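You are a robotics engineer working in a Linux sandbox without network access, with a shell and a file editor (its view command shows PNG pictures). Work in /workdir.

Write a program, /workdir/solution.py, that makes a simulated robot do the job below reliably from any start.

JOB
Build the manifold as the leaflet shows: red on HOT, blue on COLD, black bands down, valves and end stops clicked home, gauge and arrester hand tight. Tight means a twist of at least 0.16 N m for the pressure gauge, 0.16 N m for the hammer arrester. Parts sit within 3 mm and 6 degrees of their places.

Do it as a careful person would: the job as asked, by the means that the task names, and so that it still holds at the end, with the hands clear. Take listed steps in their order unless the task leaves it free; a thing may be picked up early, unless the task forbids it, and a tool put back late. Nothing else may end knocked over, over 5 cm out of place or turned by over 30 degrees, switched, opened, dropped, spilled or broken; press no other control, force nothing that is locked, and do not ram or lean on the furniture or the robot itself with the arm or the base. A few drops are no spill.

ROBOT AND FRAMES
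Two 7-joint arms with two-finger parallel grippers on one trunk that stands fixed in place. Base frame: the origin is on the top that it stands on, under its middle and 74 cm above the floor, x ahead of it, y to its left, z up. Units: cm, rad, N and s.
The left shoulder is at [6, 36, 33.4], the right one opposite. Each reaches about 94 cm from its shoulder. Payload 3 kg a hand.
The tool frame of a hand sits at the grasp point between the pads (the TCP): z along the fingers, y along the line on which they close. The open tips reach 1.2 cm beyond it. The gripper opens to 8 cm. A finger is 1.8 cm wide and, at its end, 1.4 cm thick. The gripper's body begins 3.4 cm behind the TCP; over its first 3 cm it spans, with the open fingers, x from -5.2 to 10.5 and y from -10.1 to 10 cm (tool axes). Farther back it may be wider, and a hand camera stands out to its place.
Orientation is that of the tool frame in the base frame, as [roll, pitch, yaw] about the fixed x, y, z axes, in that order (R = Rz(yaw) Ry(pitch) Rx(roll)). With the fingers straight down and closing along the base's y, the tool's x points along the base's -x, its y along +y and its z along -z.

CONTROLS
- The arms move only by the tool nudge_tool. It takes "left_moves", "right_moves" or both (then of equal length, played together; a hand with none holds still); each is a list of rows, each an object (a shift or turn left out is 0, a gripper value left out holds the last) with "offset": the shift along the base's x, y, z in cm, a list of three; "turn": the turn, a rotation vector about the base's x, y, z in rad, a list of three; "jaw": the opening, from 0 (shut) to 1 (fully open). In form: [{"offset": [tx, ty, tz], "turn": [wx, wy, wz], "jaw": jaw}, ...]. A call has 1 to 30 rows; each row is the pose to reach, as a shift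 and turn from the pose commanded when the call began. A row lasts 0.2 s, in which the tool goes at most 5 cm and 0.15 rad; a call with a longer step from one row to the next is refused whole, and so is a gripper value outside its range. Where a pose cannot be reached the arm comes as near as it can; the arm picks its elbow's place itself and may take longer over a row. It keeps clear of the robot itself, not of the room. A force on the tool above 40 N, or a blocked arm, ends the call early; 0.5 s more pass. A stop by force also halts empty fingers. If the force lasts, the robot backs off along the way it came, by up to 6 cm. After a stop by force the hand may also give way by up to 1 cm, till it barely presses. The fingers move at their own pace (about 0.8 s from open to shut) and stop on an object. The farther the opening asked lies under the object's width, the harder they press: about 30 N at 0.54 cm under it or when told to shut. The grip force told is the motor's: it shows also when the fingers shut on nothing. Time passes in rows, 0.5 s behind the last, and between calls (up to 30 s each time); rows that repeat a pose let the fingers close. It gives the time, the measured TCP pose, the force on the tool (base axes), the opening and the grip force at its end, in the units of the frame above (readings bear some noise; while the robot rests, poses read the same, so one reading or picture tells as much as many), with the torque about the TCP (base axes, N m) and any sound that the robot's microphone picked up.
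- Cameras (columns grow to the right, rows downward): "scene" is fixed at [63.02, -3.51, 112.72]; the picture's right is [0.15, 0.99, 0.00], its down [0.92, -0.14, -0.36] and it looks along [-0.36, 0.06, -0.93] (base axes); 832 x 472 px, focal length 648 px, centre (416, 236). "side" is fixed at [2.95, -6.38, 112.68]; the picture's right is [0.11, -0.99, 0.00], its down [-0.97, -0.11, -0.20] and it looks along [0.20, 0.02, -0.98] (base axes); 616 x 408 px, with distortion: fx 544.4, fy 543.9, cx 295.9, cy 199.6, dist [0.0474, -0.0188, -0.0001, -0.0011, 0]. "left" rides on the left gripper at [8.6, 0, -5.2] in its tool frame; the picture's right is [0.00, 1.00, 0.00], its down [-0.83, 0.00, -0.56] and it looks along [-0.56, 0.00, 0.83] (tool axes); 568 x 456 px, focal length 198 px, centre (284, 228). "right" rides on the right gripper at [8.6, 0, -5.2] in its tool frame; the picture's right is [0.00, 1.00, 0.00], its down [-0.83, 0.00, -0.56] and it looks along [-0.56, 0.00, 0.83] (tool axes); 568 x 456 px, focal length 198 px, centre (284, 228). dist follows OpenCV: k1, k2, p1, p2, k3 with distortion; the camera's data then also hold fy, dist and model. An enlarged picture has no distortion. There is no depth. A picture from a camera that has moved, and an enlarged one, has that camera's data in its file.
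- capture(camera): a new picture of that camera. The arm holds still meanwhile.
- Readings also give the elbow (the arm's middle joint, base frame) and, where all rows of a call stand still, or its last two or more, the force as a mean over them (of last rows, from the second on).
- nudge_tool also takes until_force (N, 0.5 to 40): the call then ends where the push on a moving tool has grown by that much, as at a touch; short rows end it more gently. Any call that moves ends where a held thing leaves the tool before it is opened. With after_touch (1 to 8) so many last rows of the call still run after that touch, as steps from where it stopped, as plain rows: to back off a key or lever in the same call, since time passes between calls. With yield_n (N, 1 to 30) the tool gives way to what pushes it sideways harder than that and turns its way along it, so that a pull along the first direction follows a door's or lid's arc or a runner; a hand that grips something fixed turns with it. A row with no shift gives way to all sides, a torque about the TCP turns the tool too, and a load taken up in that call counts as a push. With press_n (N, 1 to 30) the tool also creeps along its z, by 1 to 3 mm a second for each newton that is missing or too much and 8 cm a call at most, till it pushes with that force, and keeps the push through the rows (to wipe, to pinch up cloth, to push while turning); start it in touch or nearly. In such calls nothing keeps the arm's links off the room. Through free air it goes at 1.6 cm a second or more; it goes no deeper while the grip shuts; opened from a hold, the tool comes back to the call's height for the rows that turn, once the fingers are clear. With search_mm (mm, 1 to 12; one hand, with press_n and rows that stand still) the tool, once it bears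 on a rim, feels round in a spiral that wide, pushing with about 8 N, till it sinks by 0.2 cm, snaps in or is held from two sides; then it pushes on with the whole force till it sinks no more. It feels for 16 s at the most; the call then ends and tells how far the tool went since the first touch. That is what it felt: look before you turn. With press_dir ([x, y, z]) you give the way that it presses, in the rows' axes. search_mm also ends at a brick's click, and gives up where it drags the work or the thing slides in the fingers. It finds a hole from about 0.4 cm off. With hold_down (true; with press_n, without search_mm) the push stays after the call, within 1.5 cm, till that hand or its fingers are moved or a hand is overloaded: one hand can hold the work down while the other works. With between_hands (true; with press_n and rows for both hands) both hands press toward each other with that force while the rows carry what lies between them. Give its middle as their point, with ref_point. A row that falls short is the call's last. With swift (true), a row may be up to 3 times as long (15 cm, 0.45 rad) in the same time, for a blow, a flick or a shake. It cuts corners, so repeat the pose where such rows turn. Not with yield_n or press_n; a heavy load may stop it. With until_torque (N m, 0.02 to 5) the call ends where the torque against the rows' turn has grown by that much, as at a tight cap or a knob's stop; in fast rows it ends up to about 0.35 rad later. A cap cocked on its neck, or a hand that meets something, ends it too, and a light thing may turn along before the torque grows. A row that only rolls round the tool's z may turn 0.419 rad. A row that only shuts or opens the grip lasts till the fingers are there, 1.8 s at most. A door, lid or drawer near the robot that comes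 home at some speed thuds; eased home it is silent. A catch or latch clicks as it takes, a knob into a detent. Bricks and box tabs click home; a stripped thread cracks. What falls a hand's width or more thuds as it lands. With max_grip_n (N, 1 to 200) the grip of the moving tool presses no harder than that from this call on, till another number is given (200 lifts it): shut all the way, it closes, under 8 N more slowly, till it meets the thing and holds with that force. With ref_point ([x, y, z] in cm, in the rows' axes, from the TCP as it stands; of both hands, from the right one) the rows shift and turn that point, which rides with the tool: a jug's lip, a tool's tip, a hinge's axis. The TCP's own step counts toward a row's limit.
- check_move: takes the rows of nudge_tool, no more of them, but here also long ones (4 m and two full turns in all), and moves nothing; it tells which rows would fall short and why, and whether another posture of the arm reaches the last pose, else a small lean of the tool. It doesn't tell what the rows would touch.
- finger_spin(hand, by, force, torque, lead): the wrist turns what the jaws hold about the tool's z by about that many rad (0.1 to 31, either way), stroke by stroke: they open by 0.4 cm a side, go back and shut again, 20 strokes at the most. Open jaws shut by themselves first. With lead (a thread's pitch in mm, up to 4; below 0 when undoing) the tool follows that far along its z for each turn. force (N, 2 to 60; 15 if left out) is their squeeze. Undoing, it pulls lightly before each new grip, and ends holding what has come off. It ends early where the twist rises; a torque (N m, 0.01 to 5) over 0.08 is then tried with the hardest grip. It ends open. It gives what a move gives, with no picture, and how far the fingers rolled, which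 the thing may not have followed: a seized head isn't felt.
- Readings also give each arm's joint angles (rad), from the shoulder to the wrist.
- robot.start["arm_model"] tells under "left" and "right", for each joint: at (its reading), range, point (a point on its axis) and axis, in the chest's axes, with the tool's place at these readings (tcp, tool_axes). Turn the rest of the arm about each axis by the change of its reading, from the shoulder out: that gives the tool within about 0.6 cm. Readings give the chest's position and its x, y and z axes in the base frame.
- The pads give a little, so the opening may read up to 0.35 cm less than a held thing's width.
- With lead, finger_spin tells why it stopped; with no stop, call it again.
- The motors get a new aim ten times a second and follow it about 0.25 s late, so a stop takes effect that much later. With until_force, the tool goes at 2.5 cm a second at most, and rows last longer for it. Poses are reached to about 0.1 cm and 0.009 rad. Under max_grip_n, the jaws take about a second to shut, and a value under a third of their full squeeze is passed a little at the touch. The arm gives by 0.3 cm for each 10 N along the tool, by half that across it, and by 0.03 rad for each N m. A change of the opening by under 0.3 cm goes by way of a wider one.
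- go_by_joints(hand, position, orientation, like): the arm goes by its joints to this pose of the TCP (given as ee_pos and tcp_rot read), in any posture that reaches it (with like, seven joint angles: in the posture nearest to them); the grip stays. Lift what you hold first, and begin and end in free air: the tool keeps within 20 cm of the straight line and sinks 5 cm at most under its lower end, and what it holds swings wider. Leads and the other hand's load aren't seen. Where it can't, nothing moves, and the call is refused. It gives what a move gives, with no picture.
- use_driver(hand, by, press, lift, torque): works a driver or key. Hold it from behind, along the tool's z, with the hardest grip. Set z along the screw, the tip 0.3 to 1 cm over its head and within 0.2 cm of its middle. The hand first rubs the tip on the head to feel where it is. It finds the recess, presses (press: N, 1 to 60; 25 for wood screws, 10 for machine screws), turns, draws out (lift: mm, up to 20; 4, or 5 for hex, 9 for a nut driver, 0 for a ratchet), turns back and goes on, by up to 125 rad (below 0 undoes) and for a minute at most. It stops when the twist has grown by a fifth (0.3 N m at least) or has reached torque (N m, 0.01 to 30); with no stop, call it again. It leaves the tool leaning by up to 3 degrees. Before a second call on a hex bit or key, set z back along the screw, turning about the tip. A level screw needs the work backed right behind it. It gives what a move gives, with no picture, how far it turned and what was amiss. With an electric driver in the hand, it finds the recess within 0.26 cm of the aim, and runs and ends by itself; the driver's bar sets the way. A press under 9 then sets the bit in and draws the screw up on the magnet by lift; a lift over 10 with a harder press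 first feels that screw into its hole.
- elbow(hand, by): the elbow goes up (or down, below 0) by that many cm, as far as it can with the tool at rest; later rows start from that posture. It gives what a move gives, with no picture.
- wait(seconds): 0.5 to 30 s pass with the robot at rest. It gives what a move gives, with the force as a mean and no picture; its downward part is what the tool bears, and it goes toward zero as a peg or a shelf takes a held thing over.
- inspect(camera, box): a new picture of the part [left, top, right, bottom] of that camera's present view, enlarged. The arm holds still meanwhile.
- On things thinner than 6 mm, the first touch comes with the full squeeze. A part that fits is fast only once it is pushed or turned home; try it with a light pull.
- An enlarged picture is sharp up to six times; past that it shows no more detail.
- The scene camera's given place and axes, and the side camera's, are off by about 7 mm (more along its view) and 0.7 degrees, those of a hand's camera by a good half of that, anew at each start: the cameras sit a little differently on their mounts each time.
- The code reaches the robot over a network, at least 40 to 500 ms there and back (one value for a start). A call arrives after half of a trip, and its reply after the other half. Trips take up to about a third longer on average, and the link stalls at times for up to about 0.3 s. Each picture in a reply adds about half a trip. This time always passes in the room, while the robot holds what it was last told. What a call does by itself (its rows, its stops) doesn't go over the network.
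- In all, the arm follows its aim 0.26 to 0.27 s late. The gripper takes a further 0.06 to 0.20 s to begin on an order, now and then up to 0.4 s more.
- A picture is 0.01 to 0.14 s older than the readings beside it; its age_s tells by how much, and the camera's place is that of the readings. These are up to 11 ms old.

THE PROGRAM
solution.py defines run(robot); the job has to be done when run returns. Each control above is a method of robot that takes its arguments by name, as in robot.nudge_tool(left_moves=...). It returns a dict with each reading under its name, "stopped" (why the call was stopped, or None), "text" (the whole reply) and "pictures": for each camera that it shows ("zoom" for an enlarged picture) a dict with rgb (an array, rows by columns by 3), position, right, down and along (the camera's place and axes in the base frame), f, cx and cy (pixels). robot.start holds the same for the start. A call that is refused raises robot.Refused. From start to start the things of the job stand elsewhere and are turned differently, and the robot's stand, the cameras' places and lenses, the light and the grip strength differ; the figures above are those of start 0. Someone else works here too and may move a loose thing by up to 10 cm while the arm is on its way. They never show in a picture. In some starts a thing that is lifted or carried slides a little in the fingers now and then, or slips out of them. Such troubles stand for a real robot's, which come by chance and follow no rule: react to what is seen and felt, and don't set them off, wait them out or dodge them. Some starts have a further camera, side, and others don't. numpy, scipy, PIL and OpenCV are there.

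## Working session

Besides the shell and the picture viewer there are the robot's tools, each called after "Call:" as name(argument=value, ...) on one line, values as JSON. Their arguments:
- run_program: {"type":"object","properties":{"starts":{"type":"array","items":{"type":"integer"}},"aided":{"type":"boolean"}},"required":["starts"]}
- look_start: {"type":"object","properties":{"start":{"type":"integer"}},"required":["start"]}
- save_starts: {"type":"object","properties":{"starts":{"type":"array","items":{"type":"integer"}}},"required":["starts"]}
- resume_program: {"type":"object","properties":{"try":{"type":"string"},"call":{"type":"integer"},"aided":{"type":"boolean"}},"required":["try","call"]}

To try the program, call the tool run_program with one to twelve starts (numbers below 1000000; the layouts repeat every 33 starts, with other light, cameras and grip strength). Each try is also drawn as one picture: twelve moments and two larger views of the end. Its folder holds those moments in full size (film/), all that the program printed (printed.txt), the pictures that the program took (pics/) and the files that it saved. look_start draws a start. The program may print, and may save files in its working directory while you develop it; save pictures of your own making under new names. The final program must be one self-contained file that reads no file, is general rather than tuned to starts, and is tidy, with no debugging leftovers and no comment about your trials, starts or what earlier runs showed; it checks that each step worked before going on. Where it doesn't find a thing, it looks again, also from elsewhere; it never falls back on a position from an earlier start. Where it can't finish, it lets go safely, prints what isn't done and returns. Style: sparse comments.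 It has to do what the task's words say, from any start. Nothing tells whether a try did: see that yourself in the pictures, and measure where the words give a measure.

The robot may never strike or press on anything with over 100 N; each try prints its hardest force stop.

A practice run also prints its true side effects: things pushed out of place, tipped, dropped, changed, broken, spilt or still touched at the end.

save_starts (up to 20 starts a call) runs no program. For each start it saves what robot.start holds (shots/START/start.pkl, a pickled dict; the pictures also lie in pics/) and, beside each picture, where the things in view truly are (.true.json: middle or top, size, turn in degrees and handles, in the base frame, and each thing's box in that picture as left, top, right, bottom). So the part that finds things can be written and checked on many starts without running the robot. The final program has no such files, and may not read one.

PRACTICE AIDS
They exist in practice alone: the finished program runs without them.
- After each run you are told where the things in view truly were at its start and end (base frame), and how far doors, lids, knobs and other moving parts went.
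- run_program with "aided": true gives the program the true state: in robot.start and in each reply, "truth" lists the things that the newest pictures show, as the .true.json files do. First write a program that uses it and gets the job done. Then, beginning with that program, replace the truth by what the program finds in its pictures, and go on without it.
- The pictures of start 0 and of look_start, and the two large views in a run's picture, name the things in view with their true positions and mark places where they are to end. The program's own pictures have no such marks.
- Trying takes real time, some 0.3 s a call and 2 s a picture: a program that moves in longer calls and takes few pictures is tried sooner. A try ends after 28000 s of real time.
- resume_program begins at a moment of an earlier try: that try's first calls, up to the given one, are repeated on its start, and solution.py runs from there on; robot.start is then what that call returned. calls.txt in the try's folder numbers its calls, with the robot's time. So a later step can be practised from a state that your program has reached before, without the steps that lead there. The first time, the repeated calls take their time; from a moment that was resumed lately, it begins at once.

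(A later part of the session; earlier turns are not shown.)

```bash
cd /workdir && cat src/c_parts.py
```

```text
# ---------------------------------------------------------------- the parts


class Shape:
    """A stack of cylinders (from, to, radius, side colour, end colour) along z, measured from the foot."""

    def __init__(self, name, *stack, sunk=0.0):
        self.name, self.stack, self.sunk = name, np.array(stack, float), sunk
        self.length, self.radius = self.stack[:, 1].max(), self.stack[:, 2].max()

    def cast(self, origins, rays):
        """How far each ray goes till it meets the shape, and the colour there (WOOD where it passes by)."""
        low, high, r, side, end = self.stack.T
        origins, rays = np.broadcast_arrays(origins, rays + 1e-9)
        flat = (rays[:, :2] ** 2).sum(1, keepdims=True)
        nearest = -(rays[:, :2] * origins[:, :2]).sum(1, keepdims=True) / flat
        square = r ** 2 - ((origins[:, :2] + nearest * rays[:, :2]) ** 2).sum(1, keepdims=True)
        half = np.sqrt(np.maximum(square, 0) / flat)
        ends = (np.stack([low, high])[:, None] - origins[:, 2:]) / rays[:, 2:]
        enter = np.maximum(nearest - half, ends.min(0))
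        enter[(square < 0) | (enter > np.minimum(nearest + half, ends.max(0)))] = np.inf
        collet = (end == BORE) & ((nearest + half - ends.min(0)) * np.abs(rays[:, 2:]) < 0.24)
        colour = np.where(nearest - half > ends.min(0), side, np.where(collet, WHITE, end))[np.arange(len(rays)), enter.argmin(1)]
        return enter.min(1), np.where(np.isinf(enter.min(1)), WOOD, colour).astype(int)

    @cached_property
    def looks(self):
        """Seen from each of TILTS: points spread over the shape and around it, their colours, and its area."""
        step, reach = 0.08, np.hypot(self.length / 2, self.radius) + 0.6
        grid = plane((-reach, -self.radius - 0.6), (reach, self.radius + 0.6), step, 20.0)
        points, colours, areas = [], [], []
        for tilt in TILTS:
            R = turn([0, tilt, 0])
            origins = grid.reshape(-1, 3) @ R.T
            depth, colour = self.cast(origins + UP * self.length / 2, -R[:, 2])
            gap, nearest = ndi.distance_transform_edt(np.isinf(depth).reshape(grid.shape[:2]), step, return_indices=True)
            nearest = np.ravel_multi_index(nearest, gap.shape).ravel()
            picks = np.r_[spread(gap == 0, INSIDE), spread((gap > 0.2) & (gap < 0.55), AROUND)]
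            points.append(origins[picks] - depth[nearest[picks], None] * R[:, 2])
            colours.append(colour[nearest[picks]])
            areas.append((gap == 0).sum() * step ** 2)
        return np.float32(points), np.array(colours), np.array(areas)

    @cached_property
    def rims(self):
        """Points along every circle on the shape, and the circles' directions there."""
        circles = {(z, r) for z in self.stack[:, :2].ravel() for low, high, r in self.stack[:, :3] if low <= z <= high}
        spokes = [(z, r, heading(np.linspace(0, 2 * np.pi, int(36 * r), endpoint=False))) for z, r in sorted(circles)]
        return np.concatenate([out * r + UP * z for z, r, out in spokes]), np.cross(UP, np.concatenate([out for _, _, out in spokes]))

    def outline(self, eye):
        """The edges seen from the eye: points, directions across them, and the colours before and behind."""
        points, along = ([a] for a in self.rims)
        for low, high, r in self.stack[:, :3]:
            for side in (-1, 1):
                out = heading(bearing(eye) + side * np.arccos(min(1, r / np.hypot(*eye[:2]))))
                points.append(out * r + np.outer(np.arange(low + 0.1, high, 0.17), UP))
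                along.append(np.tile(UP, (len(points[-1]), 1)))
        points, along = np.concatenate(points), np.concatenate(along)
        across = unit(np.cross(points - eye, along))
        (near, before), (far, behind) = (self.cast(eye, points + shift * across - eye) for shift in (-0.002, 0.002))
        shown = (before != behind) & (np.abs(np.minimum(near, far) - 1) * np.linalg.norm(eye) < 0.4)
        return points[shown], across[shown], before[shown], behind[shown]


def spread(mask, count):
    """Flat indices of so many cells, evenly over the mask."""
    fractions = np.outer(np.arange(60 * count), [0.7548777, 0.5698403]) % 1
    cells = np.ravel_multi_index((fractions * mask.shape).astype(int).T, mask.shape)
    return np.resize(cells[mask.ravel()[cells]], count)


TILTS, INSIDE, AROUND = np.linspace(0, np.pi, 25), 110, 40
THREAD = [(0, 1.1, 0.63, BRASS, BRASS), (1.1, 1.9, 0.93, BRASS, BRASS)]
GAUGE = Shape("gauge", *THREAD, (1.9, 3.35, 0.5, BRASS, BRASS), (3.35, 5.2, 2.47, BLACK, BLACK), (5.2, 5.5, 2.22, BLACK, WHITE),
              sunk=1.9)
ARRESTER = Shape("arrester", *THREAD, (1.9, 2.8, 1.0, COPPER, COPPER), (2.8, 9.05, 1.37, COPPER, COPPER),
                 (9.05, 9.65, 1.11, COPPER, COPPER), (9.65, 9.95, 0.7, COPPER, COPPER), sunk=1.9)
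VALVE = Shape("valve", (0, 0.25, 1.2, WHITE, WHITE), (0.25, 2.1, 1.35, BRASS, BRASS), (0.65, 1.52, 1.42, PAINT, PAINT),
              (2.1, 4.1, 1.32, BRASS, BRASS), (4.1, 5.75, 1.12, BRASS, BRASS), (5.75, 5.98, 1.1, WHITE, WHITE),
              (-0.01, 5.99, 0.66, BORE, BORE))
RISER = Shape("riser", (0, 7.8, 0.45, PAINT, PAINT), (0.13, 7.67, 0.615, PAINT, PAINT), (2.0, 2.48, 0.63, BLACK, BLACK), sunk=1.9)
STOP = Shape("end stop", (0, 0.25, 1.05, WHITE, WHITE), (0.25, 2.3, 1.15, BRASS, BRASS), (2.3, 2.5, 1.05, BRASS, BRASS),
             (-0.01, 1.0, 0.66, BORE, BORE))
THREADED = (GAUGE, ARRESTER)
SHAPES = (*THREADED, VALVE, RISER, STOP)
HANDLE = Shape("handle", (0, 3.0, 0.15, PAINT, PAINT), (0.12, 2.88, 0.29, PAINT, PAINT))
HANDLE_POINTS = np.array(every([2.05, 2.35], np.linspace(-1.35, 1.35, 10), [2.85, 3.1, 3.35])).T


@dataclass(eq=False)
class Part:
    """A shape at its foot p, with axes R: z along it, and for a valve x towards the handle."""
    shape: Shape
    p: np.ndarray
    R: np.ndarray
    colour: int = None
    match: float = 0.0

    def at(self, height):
        return self.p + self.R[:, 2] * height

    @property
    def middle(self):
        return self.at(self.shape.length / 2)

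    @property
    def top(self):
        return self.at(self.shape.length)

    @property
    def upright(self):
        return self.R[2, 2] > 0.97

    @property
    def standing(self):
        return abs(self.R[2, 2]) > 0.97

    def carried(self, p, R):
        """From a tool's frame into the base frame."""
        return replace(self, p=p + R @ self.p, R=R @ self.R)

    def within(self, p, R):
        return self.carried(-p @ R, R.T)

    def tool_for(self, hold):
        """The tool's pose that has the part here, if it is held so."""
        R = self.R @ hold.R.T
        return self.p - R @ hold.p, R

    def shifted(self, by):
        return replace(self, p=self.p + by)

    def reversed(self):
        return replace(self, p=self.top, R=self.R * [1, -1, -1])

    def gaps(self, ground):
        """How far it is over the ground where it comes nearest, and over the lowest ground under it."""
        points = np.concatenate(self.hulls())
        return (points[:, 2] - ground.height(ground.tight, points)).min(), points[:, 2].min() - ground.height(ground.bare, points).min()

    def hulls(self, grow=0.0):
        """Its convex pieces, each as points around it."""
        spokes = heading(np.linspace(0, 2 * np.pi, 16, endpoint=False))
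        pieces = [np.r_[spokes * (r + grow) + UP * (low - grow), spokes * (r + grow) + UP * (high + grow)]
                  for low, high, r in self.shape.stack[:, :3]]
        if self.shape is VALVE:
            pieces.append(box([1.0, -1.5, 2.6], [2.5, 1.5, 3.6], grow))
        return [self.p + piece @ self.R.T for piece in pieces]


# What a pixel that looks like each material (columns) says for a surface of each material (rows).
WORTH = np.float32([[1.0, 0.4, 0.0, 0.0, 0.5, 0.3, -0.8],
                    [0.0, 1.0, 0.2, -0.8, 0.2, 0.0, -0.8],
                    [-0.3, 0.1, 1.0, -0.8, -0.3, 0.0, -0.8],
                    [-0.3, -0.5, -0.8, 1.0, -0.3, 0.0, -0.8],
                    [0.1, -0.3, -0.3, -0.3, 1.0, 0.0, -0.5],
                    [0.0, -0.2, 0.0, 0.0, -0.2, 1.0, -0.6],
                    [-0.2, -0.1, 1.0, 1.0, -0.2, 0.0, -0.8],
                    [0.6, 0.3, 0.0, 0.0, 0.0, 1.0, -0.3],
                    [-0.5, -0.5, -0.5, -0.5, 0.0, 0.0, 1.0]])


class Search:
    """Finds parts by trying poses of their shapes against the colours in several views."""

    def __init__(self, views, known, ground):
        self.views, self.ground, self.maps = views, ground, []
        self.random = np.random.default_rng(0)
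        for view in views:
            worth = np.concatenate([np.int8(view.materials(rows) @ WORTH[:WOOD].T * 80) for rows in np.array_split(view.rgb, 12)])
            worth[view.cover(known)] = 0
            self.maps.append(worth)

    def explain(self, part):
        for view, worth in zip(self.views, self.maps):
            mask = view.cover(part.hulls(0.1))
            worth[mask] = np.minimum(worth[mask], 0)

    def seeds(self, low, high):
        """Places that look like metal or paint, or like the gauge, from all sides."""
        found = []
        images = [np.dstack([m[..., [BRASS, COPPER, PAINT]].max(-1), m[..., [WHITE, BLACK]].max(-1)]).clip(0).view(np.uint8)
                  for m in self.maps]
        for z in (1.5, 2.8, 4.2, 5.8):
            grid = plane(low, high, 0.4, z).astype(np.float32)
            total, count = 0, 0.2
            for view, image in zip(self.views, images):
                uv = view.project(grid)
                seen = (view.shows(uv) * view.trust(grid))[..., None]
                total, count = total + seen * sample(image, uv) / 80, count + seen
            for score, blur in zip(np.moveaxis(total / count, -1, 0), (1.0, 2.5)):
                score = ndi.gaussian_filter(score, blur) - 0.8 * ndi.gaussian_filter(score, 9.0)
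                peaks = (score == ndi.maximum_filter(score, 5)) & (score > 0.3)
                found += zip(score[peaks] / blur, grid[peaks])
        kept = []
        for _, point in sorted(found, key=lambda entry: -entry[0]):
            if all(np.linalg.norm((point - other)[:2]) > 1.5 for other in kept):
                kept.append(point)
        return kept

    def best_views(self, point):
        trust = np.array([v.trust(point) * v.sees(point) for v in self.views])
        return [(k, trust[k], np.linalg.norm(self.views[k].eye - point)) for k in np.argsort(-trust)[:5] if trust[k] > 0.15 * trust.max()]

    def score(self, shape, middles, axes, chosen, only=None):
        """For each pose, how well the pixels agree with the shape (-1 to 1), and the area that it shows."""
        points, colours, areas = shape.looks
        total, area, weights = 0, 0, 1e-6
        for k, trust, distance in chosen:
            view, worth = self.views[k], self.maps[k]
            towards = unit(view.eye - middles)
            tilt = np.rint(np.arccos((towards * axes).sum(1).clip(-1, 1)) / TILTS[1]).astype(int)
            uv = view.project(points[tilt] @ np.float32(frame(axes, towards)).transpose(0, 2, 1) + np.float32(middles)[:, None])
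            u, v = view.cells(uv)
            says = worth[v, u, colours[tilt]] * view.shows(uv) / 80
            counts = (points[tilt, :, 2] > shape.sunk - shape.length / 2) | (says > 0) | (axes[:, 2:] < 0.9)
            counts &= True if only is None else colours[tilt] == only
            inside = (says * counts)[:, :INSIDE].sum(1) / (counts[:, :INSIDE].sum(1) + 1e-6)
            total += trust * (inside - 0.6 * np.maximum(says[:, INSIDE:], 0).mean(1))
            area, weights = area + trust * areas[tilt] * distance ** 2 / ((view.eye - middles) ** 2).sum(1), weights + trust
        return total / weights, area / weights

    def try_shape(self, shape, seed, chosen):
        """The best standing, upside-down or lying pose of the shape near the seed."""
        rng, best = self.random, []
        for rise in {GAUGE: (1, 0.48, 0, -1), ARRESTER: (1, 0), RISER: (1, 0)}.get(shape, (1, 0, -1)):
            flat = np.sqrt(1 - rise ** 2)
            count = 300 if flat else 60
            axes = heading(rng.uniform(0, 7, count)) * flat + UP * rise
            middles = seed + rng.normal(0, 0.4 * shape.radius + 0.2, (count, 3))
            middles += axes * rng.uniform(-0.4, 0.4, (count, 1)) * shape.length
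            rest = np.max((shape.length / 2 - shape.stack[:, :2]) * rise + shape.stack[:, 2:3] * flat)
            middles[:, 2] = rest + rng.choice([0, 0.9, 0.9, 0.9, 2.8], count)
            for step, needed in ((0.4, -0.3), (0.3, 0.0), (0.2, 0.1), (0.12, 0.15), (0.07, 0.2), (0, 1)):
                match, area = self.score(shape, middles, axes, chosen)
                top = np.argsort(-match * area)[:5]
                if match.max() < needed:
                    break
                picks = np.r_[top, np.repeat(top, [16, 8, 5, 3, 3])]
                jitter = rng.normal(0, step, (2, len(picks), 3)) * (np.arange(len(picks)) >= 5)[:, None]
                middles = middles[picks] + jitter[0]
                axes = unit(axes[picks] + jitter[1] * flat * 2 / shape.length)
                middles[:, 2] = middles[:, 2].clip(rest - 0.3, rest + 3.2)
            p, R = middles[top[0]] - axes[top[0]] * shape.length / 2, frame(axes[top[0]], [0.8, 0.6, 0.013])
            best.append(((match[top[0]] + 0.04 * (rise == 1)) * area[top[0]], Part(shape, p, R)))
        return max(best, key=lambda entry: entry[0])[1]

    def merit(self, part):
        chosen = self.best_views(part.middle)
        if not chosen:
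            return 0.0
        pose = part.shape, part.middle[None], part.R[None, :, 2], chosen
        (part.match,), (area,) = self.score(*pose)
        telling = ({VALVE: WHITE, GAUGE: WHITE} if part.upright else {VALVE: PAINT, GAUGE: BRASS, RISER: BLACK}).get(part.shape)
        if part.match < (0.15 if part.shape is STOP else 0.28) or self.score(*pose, only=telling)[0][0] < 0.1:
            return 0.0
        return (part.match - 0.1) * area

    def parts(self, seeds, shapes):
        pool = []
        for seed in seeds:
            chosen = self.best_views(seed)
            if len(chosen) < min(2, len(self.views)):
                continue
            around = seed + box([-0.6] * 3, [0.6] * 3)
            seen = np.mean([self.views[k].colours(around).mean(0) for k, _, _ in chosen], 0)
            clues = {GAUGE: seen[BLACK] + seen[WHITE] - 0.4, ARRESTER: seen[COPPER], VALVE: seen[BRASS], RISER: seen[RED] + seen[BLUE],
                     STOP: seen[BRASS]}
            pool += [self.try_shape(shape, seed, chosen) for shape in SHAPES if shape in shapes and clues[shape] > 0.13]
        found = []
        while pool:
            merits = [self.merit(part) for part in pool]
            best = pool[int(np.argmax(merits))]
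            pool = [part for part, merit in zip(pool, merits) if merit > 0 and part is not best]
            if max(merits) <= 0:
                break
            best = settle(best, [self.views[k] for k, _, _ in self.best_views(best.middle)], all_hulls(found), self.ground)
            if best.match > 0.45:
                self.explain(best)
                found.append(best)
                pool = [part for part in pool if np.linalg.norm(part.middle - best.middle) > 1.6]
        return found


def all_hulls(parts, grow=0.0):
    return [hull for part in parts for hull in part.hulls(grow)]


def settle(guess, views, others, ground):
    """Fits a resting part to the views, with its colour, its right end up and its handle."""
    def fitted(*poses):
        return [refine(pose, views, others, ground, (1, 1, 1, *[0.015 if pose.standing else 0.2] * 3)) for pose in poses]

    def sunk(fit):
        return max(-fit.gaps(ground)[1] - fit.shape.sunk - 0.25, 0)

    fits = fitted(guess, guess.reversed()) if guess.shape is RISER or not guess.upright else fitted(guess)
    if guess.shape is STOP and (not guess.upright or sunk(fits[0]) or fits[0].match < 0.6):
        resting = np.r_[guess.middle[:2], ground.height(ground.bare, guess.middle) + STOP.radius]
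        rivals = [(guess.middle, UP)] + [(resting, axis) for axis in (UP, *heading(np.arange(8) * np.pi / 4))]
        fits += fitted(*(Part(STOP, middle - axis * STOP.length / 2, frame(axis, [0.8, 0.6, 0.013])) for middle, axis in rivals))
    agreement, contrast = likeness(fits, views, others)
    return dress(fits[np.argmax([fit.match + 0.05 * fit.upright - sunk(fit) for fit in fits] + agreement + 0.5 * contrast)], views)


def dress(part, views):
    """Settles a part's colour, and where a valve's handle points."""
    if part.shape is VALVE:
        rolls = part.R @ turn(np.outer(np.arange(0, 2 * np.pi, 0.01), UP))
        points = part.p + HANDLE_POINTS @ rolls.transpose(0, 2, 1)
    elif part.shape is RISER:
        rolls, points = [part.R], part.at(np.linspace(3, 7.5, 20)[None, :, None])
    else:
        return part
    seen = sum(view.trust(part.middle) * view.colours(points)[..., RED:BLUE + 1] for view in views)
    seen = ndi.gaussian_filter1d(seen.mean(1), 8, axis=0, mode="wrap")
    roll, colour = np.unravel_index(seen.argmax(), seen.shape)
    return replace(part, R=rolls[roll], colour=RED + int(colour))


def true_handle(part, views, others, ground):
    """A valve turned a little, to where the edges of its handle show."""
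    for _ in range(2 * (part.shape is VALVE)):
        guess = Part(HANDLE, np.array([2.2, -1.5, 3.1]), frame([0, 1, 0], UP)).carried(part.p, part.R)
        handle = refine(guess, views, others, ground, (0.15, 0.3, 0.03, 0.01, 0.01, 0.15), part.R, 0.3).within(part.p, part.R)
        if handle.match > (0.55 if len(views) < 3 else 0.3):
            part = replace(part, R=part.R @ turn(UP * (0.8 * bearing(handle.middle) + 0.2 * (bearing(handle.R[:, 2]) - np.pi / 2))))
    return part


def edge_offsets(part, view, reach, hidden, ground):
    """For points on the part's outline: the direction across it, and how far off the picture shows that edge."""
    points, across, before, behind = part.shape.outline((view.eye - part.p) @ part.R)
    points, across = part.p + points @ part.R.T, across @ part.R.T
    sight = points[:, None] + unit(view.eye - points)[:, None] * np.arange(0, 4, 0.4)[:, None]
    under = ground.height(ground.bare, sight)
    bare = ((under < 2) | (sight[..., 2] > under + 0.2)).all(1)
    pixel = np.linalg.norm(view.eye - part.middle) / view.f
    step, span = 0.5 * pixel, int(max(4, 0.2 / pixel))
    offsets = step * np.arange(-int(reach / step) - span - 2, int(reach / step) + span + 3)
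    uv = view.project(points[:, None] + across[:, None] * offsets[:, None])
    clear = bare & view.shows(uv).all(1) & (sample(hidden, uv).max(1) == 0)
    pixels = sample(view.rgb, uv)
    says = np.cumsum(np.einsum("nsk,nk->ns", view.materials(pixels), WORTH[behind] - WORTH[before]), 1)
    change = (says[:, 2 * span:] - 2 * says[:, span:-span] + says[:, :-2 * span]) / span
    slope = np.linalg.norm(np.diff(ndi.gaussian_filter1d(np.sqrt(pixels + 12), 1.5, axis=1), axis=1), axis=-1)[:, span:1 - span]
    middles = offsets[span:-span] + step / 2
    peak = (slope * ramp(change, 0.2, 1.5) * (1.5 - np.abs(middles) / (reach + pixel))).argmax(1)
    rows, near = np.arange(len(peak)), np.abs(np.arange(len(middles)) - peak[:, None]) <= 3
    weight = np.maximum(slope - 0.5 * slope[rows, peak, None], 1e-9) * near
    found = weight @ middles / weight.sum(1)
    return points[clear], across[clear], found[clear], (ramp(change[rows, peak], 0.3, 1.0) / (0.02 + 0.4 * pixel))[clear]


def refine(part, views, others, ground, give, axes=np.eye(3), reach=0.4):
    """Fits the pose to the edges in the views; give is how far it may shift along and turn about the axes.
    Returns the fitted part, whose match is the share of its outline that was found."""
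    guess, fit = part, replace(part)
    views = [view for view in views if view.sees(part.middle)]
    hidden = [hiding(part, view, others) for view in views]
    prior = np.kron(np.eye(2), axes.T) / np.array(give)[:, None]
    fit.match = 0.0
    for wide in np.geomspace(reach, 0.1, 5) if views else ():
        points, across, found, sure = map(np.concatenate, zip(*(edge_offsets(fit, v, wide, h, ground) for v, h in zip(views, hidden))))
        if (sure > 0).sum() < 12:
            return replace(guess, match=0.0)
        rows = np.c_[across, np.cross(points - fit.middle, across)]
        drift, step = np.r_[fit.middle - guess.middle, rotvec(fit.R @ guess.R.T)], np.zeros(6)
        for scale in (0.7 * wide, 0.4 * wide, 0.25 * wide, 0.25 * wide):
            weight = 0.1 * sure ** 2 / (1 + ((rows @ step - found) / scale) ** 2)
            step = np.linalg.solve(rows.T * weight @ rows + prior.T @ prior, rows.T @ (weight * found) - prior.T @ prior @ drift)
        middle, fit.R = fit.middle + step[:3], turn(step[3:]) @ fit.R
        fit.p = middle - fit.R[:, 2] * fit.shape.length / 2
        fit.match = np.mean((sure > 0) & (np.abs(rows @ step - found) < 0.1))
    return fit


def likeness(poses, views, others):
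    """For rival poses of one thing: how well the colours in the views agree with each, and how plainly its white
    collet or black band stands out from the rest."""
    first, seen, colours, weights = poses[0], [], [], []
    reach = np.hypot(first.shape.length / 2, first.shape.radius) + max(np.linalg.norm(pose.middle - first.middle) for pose in poses)
    grid = plane((-reach, -reach), (reach, reach), first.shape.radius / 14, 0).reshape(-1, 3)
    for view in views:
        points = first.middle + grid @ frame(view.eye - first.middle, [0.8, 0.6, 0.013]).T
        uv = view.project(points)
        clear = view.shows(uv) & (sample(hiding(first, view, others), uv) == 0)
        seen.append(view.materials(sample(view.rgb, uv)[clear]))
        colours.append([pose.shape.cast((view.eye - pose.p) @ pose.R, (points[clear] - view.eye) @ pose.R)[1] for pose in poses])
        weights.append(np.full(clear.sum(), min(view.f / np.linalg.norm(view.eye - first.middle), 20) ** 2))
    shares = (np.hstack(colours)[..., None] == np.arange(WOOD)) * np.concatenate(weights)[:, None]
    sums, areas = shares.transpose(0, 2, 1) @ np.concatenate(seen), shares.sum(1)
    whole = areas.sum(1).max() + 1e-9
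    mark = BLACK if first.shape is RISER else WHITE
    marked = sums[..., mark] / (areas + 0.01 * whole)
    return (sums * WORTH[:WOOD]).sum((1, 2)) / whole, marked[:, mark] - np.delete(marked, mark, 1).max(1)


def hiding(part, view, others):
    return view.cover([hull for hull in others if not behind_part(hull, part, view)]).view(np.uint8)


def behind_part(hull, part, view):
    return np.linalg.norm(hull - view.eye, axis=1).min() > np.linalg.norm(part.middle - view.eye) + part.shape.length / 3
```

```bash
cd /workdir && cat dev/hook.py dev/rv.py dev/dry.py dev/t_28.py
```

```text
# ---- dev hooks
import time as _t, pickle as _pk, traceback as _tb
np.set_printoptions(precision=2, suppress=True, linewidth=200)
_S = dict(clock=0, t0=_t.time(), views=[], job=None, n=0)
def _f(v): return ','.join('%.2f' % x for x in np.ravel(v))
def _yl(R): return 'y%.2f l%.2f' % (wrap(bearing(R[:, 1]) - np.pi / 2), np.arcsin(R[2, 0]))
import builtins as _b
def log(*a):
    with open('log.txt', 'a') as f: _b.print('[%d %.0f]' % (_S['n'], _S['clock']), *a, file=f)
def print(*a): log('PRINT', *a); _b.print(*[str(x)[:200] if 'Traceback' not in str(x) else x for x in a])
def _wrap(cls, name, before=None, after=None):
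    f = getattr(cls, name)
    def g(self, *a, **k):
        if before: before(self, *a, **k)
        r = f(self, *a, **k)
        if after: after(self, r, *a, **k)
        return r
    setattr(cls, name, g)
def _read(self, r, reply):
    _S['clock'] = reply['clock']
    if self.stopped and 'as was asked' not in self.stopped and 'force on the tool changed' not in self.stopped: log('  stopped:', self.stopped[:150])
    if reply.get('heard') and reply['heard'] != 'snap': log('  heard', reply['heard'])
    for k in reply:
        if 'short' in k or 'reach' in k: log('  ', k[:20], str(reply[k])[:160], _f(self.joints), _f(self.p), _yl(self.R), 'roll %.2f' % self.posture(self.p, self.R)[1])
_wrap(Arm, 'read', after=_read)
_wrap(Arm, 'follow', after=lambda s, r, legs, opening=None: (abs(s.joints[2]) > .8 or abs(s.joints[4]) > 1.5 ) and log('  joints', s.name, _f(s.joints), _f(s.p), _yl(s.R), 'roll %.2f' % s.posture(s.p, s.R)[1]))
_wrap(Arm, 'can_follow', after=lambda s, r, poses: r or log('  cannot follow', s.name, _f(poses[-1][0]), _yl(poses[-1][1]), 'roll %.2f' % s.posture(*poses[-1])[1], _S['why'], _f(s.joints)))
def _look(self, v, point=None, half=None):
    _S['views'].append(dict(hand=self.name, p=v.p, R=v.R, width=self.width, jpg=cv2.imencode('.jpg', v.rgb, [1, 97])[1], f=v.f, cx=v.centre[0], cy=v.centre[1], n=_S['n'], point=point, half=half, notes=[]))
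    v.k = len(_S['views']) - 1
_wrap(Arm, 'look', after=_look)
def _pp(p): return (p.shape.name, p.p, p.R, p.colour, p.match)
def _d(p): return '%s%s(%s%s m%.2f)' % ({None: '', RED: 'r', BLUE: 'b'}[p.colour], p.shape.name[:3], _f(p.p), '' if p.R[2, 2] > .9995 else ' ax ' + _f(p.R[:, 2]), p.match)
def _search(self, r, views, centre, radius):
    log('search', _f(centre), radius, 'views', views[0].k if views else None, len(views), [sum(p.shape is s for p in self.loose) for s in SHAPES],
        *[_d(p) for p in self.loose if np.linalg.norm((p.middle - centre)[:2]) < radius and (radius < 30 or p.match < .55 or not p.upright)], 'missing', [s.name for s in self.missing()])
_wrap(Job, 'search', after=_search)
_wrap(Job, 'find_jig', after=lambda s, r: log('board', _f(s.board.p), '%.4f' % s.board.yaw, *[_f(a.camera.error * [1, 1, 1, 100, 100, 100]) for a in s.arms]))
_wrap(Job, 'take_hold', before=lambda s, g: log('GRASP', g.arm.name, _d(g.part), _yl(g.R), 'cost %.1f open %.1f' % (g.cost, g.opening)),
      after=lambda s, r, g: log('  held', _d(s.arm.held), 'w', s.arm.width))
def _confirm(self, r, part, views):
    _S['views'][views[-1].k]['notes'].append(('confirm', _pp(r)))
    if _S.get('v', 1) > 1 or r.match < .6 or np.linalg.norm(r.middle - part.middle) > .2: log('  confirm v%d' % views[-1].k, _f(r.middle - part.middle), 'm%.2f' % r.match)
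_wrap(Job, 'confirm', after=_confirm)
def _ch(self, r):
    a = self.arm; _S['views'][-1]['notes'].append(('hold', _pp(a.held.carried(a.p, a.R)), _pp(_S['h'].carried(a.p, a.R))))
    log('  hold v%d' % (len(_S['views']) - 1), r, 'd', _f(a.held.p - _S['h'].p), _f(np.degrees(rotvec(a.held.R @ _S['h'].R.T))), 'm%.2f' % a.held.match, _yl(a.R))
_wrap(Job, 'check_hold', before=lambda s: _S.update(h=s.arm.held), after=_ch)
def _foot(s, seat): return _f(s.arm.held.carried(s.arm.p, s.arm.R).p - seat.goal.p)
_wrap(Job, 'insert', after=lambda s, r, seat: log('  insert', seat.name, r, _foot(s, seat)))
_wrap(Arm, 'lower', after=lambda s, r, *a: r or log('  touch', _f(s.load.p), 'F', _f(s.force - s.zero)))
_wrap(Arm, 'is_caught', before=lambda s, *a: _S.update(z=_f(s.load.p) + ' F ' + _f(s.force - s.zero)), after=lambda s, r, *a: log('  caught', r, _S['z'], _f(_S['F'][-2])))
_wrap(Arm, 'unload', before=lambda s: _S.update(u=_f(s.force - s.zero)))
_S['F'] = []
_wrap(Job, 'set_down', before=lambda s, seat: log('set_down'), after=lambda s, r, seat: log('  put', _d(s.loose[-1]), _yl(s.arm.R)))
_wrap(Job, 'press_home', after=lambda s, r, seat: (r and 'snap' in s.arm.heard) or log('  press_home', r, _S['u'], _foot(s, seat)))
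_wrap(Job, 'tighten', after=lambda s, r: log('  tight', r, _f(s.arm.p), _f(_S['M'][-12:])))
_S['M'] = []
_wrap(Arm, 'move', before=lambda s, *a, **k: 'search_mm' in k and log('  SEARCH', _f(s.load.p), _f(s.force)), after=lambda s, r, *a, **k: (_S['M'].append(s.moment[2]), _S['F'].append(s.force - s.zero)))
def _insp(self, r, seats):
    for s in seats:
        if s.part: _S['views'][-1]['notes'].append(('seat', _pp(s.part)))
        log('inspect v%d' % (len(_S['views']) - 1), s.name, s.fast, s.part and ('d ' + _f(s.part.middle - s.goal.middle) + ' r ' + _f(np.degrees(rotvec(s.part.R @ s.goal.R.T))) + ' m%.2f' % s.part.match),
            *['| T %s y%d t%d' % (_f(np.array(t['centre']) - s.goal.middle - .5 * s.goal.R[:, 0] * (s.goal.shape is VALVE)), t['yaw'], t['tilt']) for t in _S.get('truth', []) if 'centre' in t and np.linalg.norm(t['centre'] - s.goal.middle) < 1.5])
_wrap(Job, 'inspect', after=_insp)
_wrap(Job, 'track', before=lambda s, *a: _S.update(g=s.seats[2].goal), after=lambda s, r, *a: np.linalg.norm(s.seats[2].goal.p - _S['g'].p) > .04 and log('  track', _f(s.seats[2].goal.p - _S['g'].p), '%.4f' % (bearing(-s.seats[2].goal.R[:, 0]) - s.board.yaw)))
_wrap(Arm, 'unwind', before=lambda s: log('  unwind', s.name, _f(s.joints)), after=lambda s, r: log('   ->', _f(s.joints)))
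_wrap(Job, 'bring_out', before=lambda s, seat: _S.setdefault('first', [_pp(p) for p in s.loose]))
_wrap(Job, '__init__', after=lambda s, r, robot: _S.update(job=s))
class _Count:
    def __init__(s, r): s.r = r; s.start = r.start; s.Refused = r.Refused
    def __getattr__(s, k):
        def g(**kw):
            _S['n'] += 1
            o = getattr(s.r, k)(**kw)
            if o.get('truth'): _S['truth'] = o['truth']
            if k == 'check_move': _S['why'] = [str(v)[:110] for k, v in o.items() if 'short' in k]
            return o
        return g
_run = run
def run(robot):
    try: _run(_Count(robot))
    except Exception: print(_tb.format_exc())
    j = _S['job']
    _pk.dump(dict(views=_S['views'], cams={a.name: (a.camera.error, a.camera.wood) for a in j.arms}, board=j.board and (j.board.p, j.board.yaw), fixed=j.fixed, loose=[_pp(p) for p in j.loose], first=_S.get('first')), open('views.pkl', 'wb'))
    log('end')
exec(open('/workdir/dev/lib.py').read())
def mkpart(t): return Part([x for x in SHAPES if x.name==t[0]][0],t[1].copy(),t[2].copy(),t[3],t[4])
def loadrun(r):
    d=pickle.load(open(sorted(glob.glob(f'/workdir/runs/{r}/views.pkl')+glob.glob(f'/workdir/runs/{r}_*/views.pkl'))[0],'rb'))
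    cams={}
    for h,(e,w) in d['cams'].items(): cams[h]=Camera(); cams[h].error,cams[h].wood=e,w
    def view(k):
        q=d['views'][k]; rgb=cv2.imdecode(q['jpg'],1)
        v=View(cams[q['hand']],q['p'],q['R'],q['width'],dict(q,rgb=rgb)); v.rgb=rgb; v.q=q; return v
    b=Board(*d['board']); return d,view,b,Bench([b.at(h) for h in(MAT,*WOODWORK)])
def outline(v,part,im,c=(0,255,0)):
    pts=part.shape.outline((v.eye-part.p)@part.R)[0]
    for u in v.project(part.p+pts@part.R.T): cv2.circle(im,(int(u[0]*4-2),int(u[1]*4-2)),3,c,-1,cv2.LINE_AA,2)
    return im
if __name__=='__main__' and sys.argv[0].endswith('rv.py'):
    d,view,b,ground=loadrun(sys.argv[1]); ims=[]
    for k in sys.argv[4:]:
        v=view(int(k)); im=v.rgb.copy()
        for n in v.q['notes']: outline(v,mkpart(n[1]),im)
        cv2.putText(im,k,(5,25),0,.8,(255,255,0),2); ims.append(im)
    sheet(ims,int(sys.argv[2]),float(sys.argv[3]))
exec(open('/workdir/dev/rv.py').read())
class Dry:
    Refused=ValueError
    def __init__(s):
        s.start=dict(FakeRobot.start); s.st=dict(s.start); s.n=0; s.grip=0
    def nudge_tool(s,**k):
        h='left' if 'left_moves' in k else 'right'; r=k[h+'_moves'][-1]; st=s.st=dict(s.st); s.n+=1
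        st[h+'_ee_pos']=np.add(st[h+'_ee_pos'],r['offset']); st[h+'_contact_force']=[0,0,0]; st[h+'_joint angles']=[0]*7
        st[h+'_tcp_rot']=(Rot.from_rotvec(r['turn'])*Rot.from_euler('xyz',st[h+'_tcp_rot'])).as_euler('xyz')
        if 'jaw' in r: st[h+'_width']=r['jaw']*8 or s.grip
        return st
    def check_move(s,**k): return {}
    def finger_spin(s,**k): return dict(s.st,stopped='twist')
Arm.look=lambda *a:None
def _f(v): return ','.join('%.1f'%x for x in np.ravel(v))
class DJ(Job):
    def find_jig(s): return []
    def survey(s,views=()): pass
    def confirm(s,p,v): return p
    def check_hold(s): return True
    def track(s,*a): pass
    def inspect(s,seats): pass
    def tighten(s): return True
    def take_hold(s,g):
        s.robot.grip=GRIPS[g.part.shape].width; p=g.part
        if g.cost>6 or s.loud: print('   %s(%s%s) %s %.1f'%(p.shape.name[:3],_f(p.middle),'' if p.upright else ' ax '+_f(p.R[:,2]),g.arm.name[0],g.cost),yl(g.R),_f(p.within(g.p,g.R).at(GRIPS[p.shape].height)),'mg %.2f'%g.arm.margin(hand_points(g.opening),g.p[None],g.R[None])[0],end='')
        s.loud=s.shown=g.cost>6 or s.loud; s.loud=False
        Job.take_hold(s,g)
    def set_down(s,seat):
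        Job.set_down(s,seat); p=s.loose[-1]; print(' -> put',_f(p.middle),'' if p.upright else _f(p.R[:,2]),yl(s.arm.R)); s.loud=True
    def catch(s,seat): return True
    def insert(s,seat):
        r=Job.insert(s,seat)
        if r and s.shown: print(' -> in',seat.name,yl(s.arm.R))
        return r
def setup(name):
    if name.isdigit():
        c=pickle.load(open(f'/workdir/dev/cal{name}.pkl','rb')); b=Board(c['board'][0]*[1,1,0],0); ps=[grounded(p) for p in parts_of(int(name))]
        fixed=[b.at(MAT)]+[b.at(w) for w in WOODWORK+TRAY]+all_hulls(b.fittings())+find_leaflet(load(int(name))[2],b)
    else:
        d=pickle.load(open(glob.glob(f'/workdir/runs/{name}/views.pkl')[0],'rb')); b=Board(*d['board']); fixed=d['fixed']; ps=[mkpart(t) for t in d.get('first',d['loose'])]
    j=DJ(Dry()); j.board,j.steps,j.fixed,j.loose,j.loud=b,leaflet_steps(b),fixed,[p for p in ps if p.middle[1]>-44],False
    j.ground=Bench([b.at(h) for h in(MAT,*WOODWORK)])
    return j
if sys.argv[0].endswith('dry.py'):
  for name in sys.argv[1:]:
    j=setup(name); t=time.time()
    try: j.build(); r='ok'
    except (Stuck,Setback) as e: r='STUCK %s; left %s'%(e,[_f(p.middle) for p in j.loose][:3])
    print(name,r,'%d calls %.0f s'%(j.robot.n,time.time()-t),flush=True)
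exec(open('/workdir/dev/dry.py').read())
j=setup('041_start28'); j.loose=[]
for s in j.seats[:-1]: s.part,s.fast=s.goal,True
a=j.arm=j.arms[1]
a.move(np.array([21.,-32.5,5]),tool(-.2,.75)); j.robot.grip=2.19; a.jaws(0)
a.held=Part(STOP,np.array([-1.63,0,-.3]),frame([.65,0,.76],[0,1,0])); j.taken=a.load
mv=Arm.move
def move(s,p=None,R=None,*aa,**k):
    r=mv(s,p,R,*aa,**k); c,o=s.wrist(s.p,s.R); b=j.bench()
    print(_f(s.p),yl(s.R),'wrist',_f(c),_f(o),'room',_f(s.wrist_room(b,s.p[None],s.R[None])),_f(b.room(hand_points(2.2),s.p[None],s.R[None],True)),'roll %.2f'%s.posture(s.p,s.R)[1]); return r
Arm.move=move
j.set_down(j.seats[-1])
```

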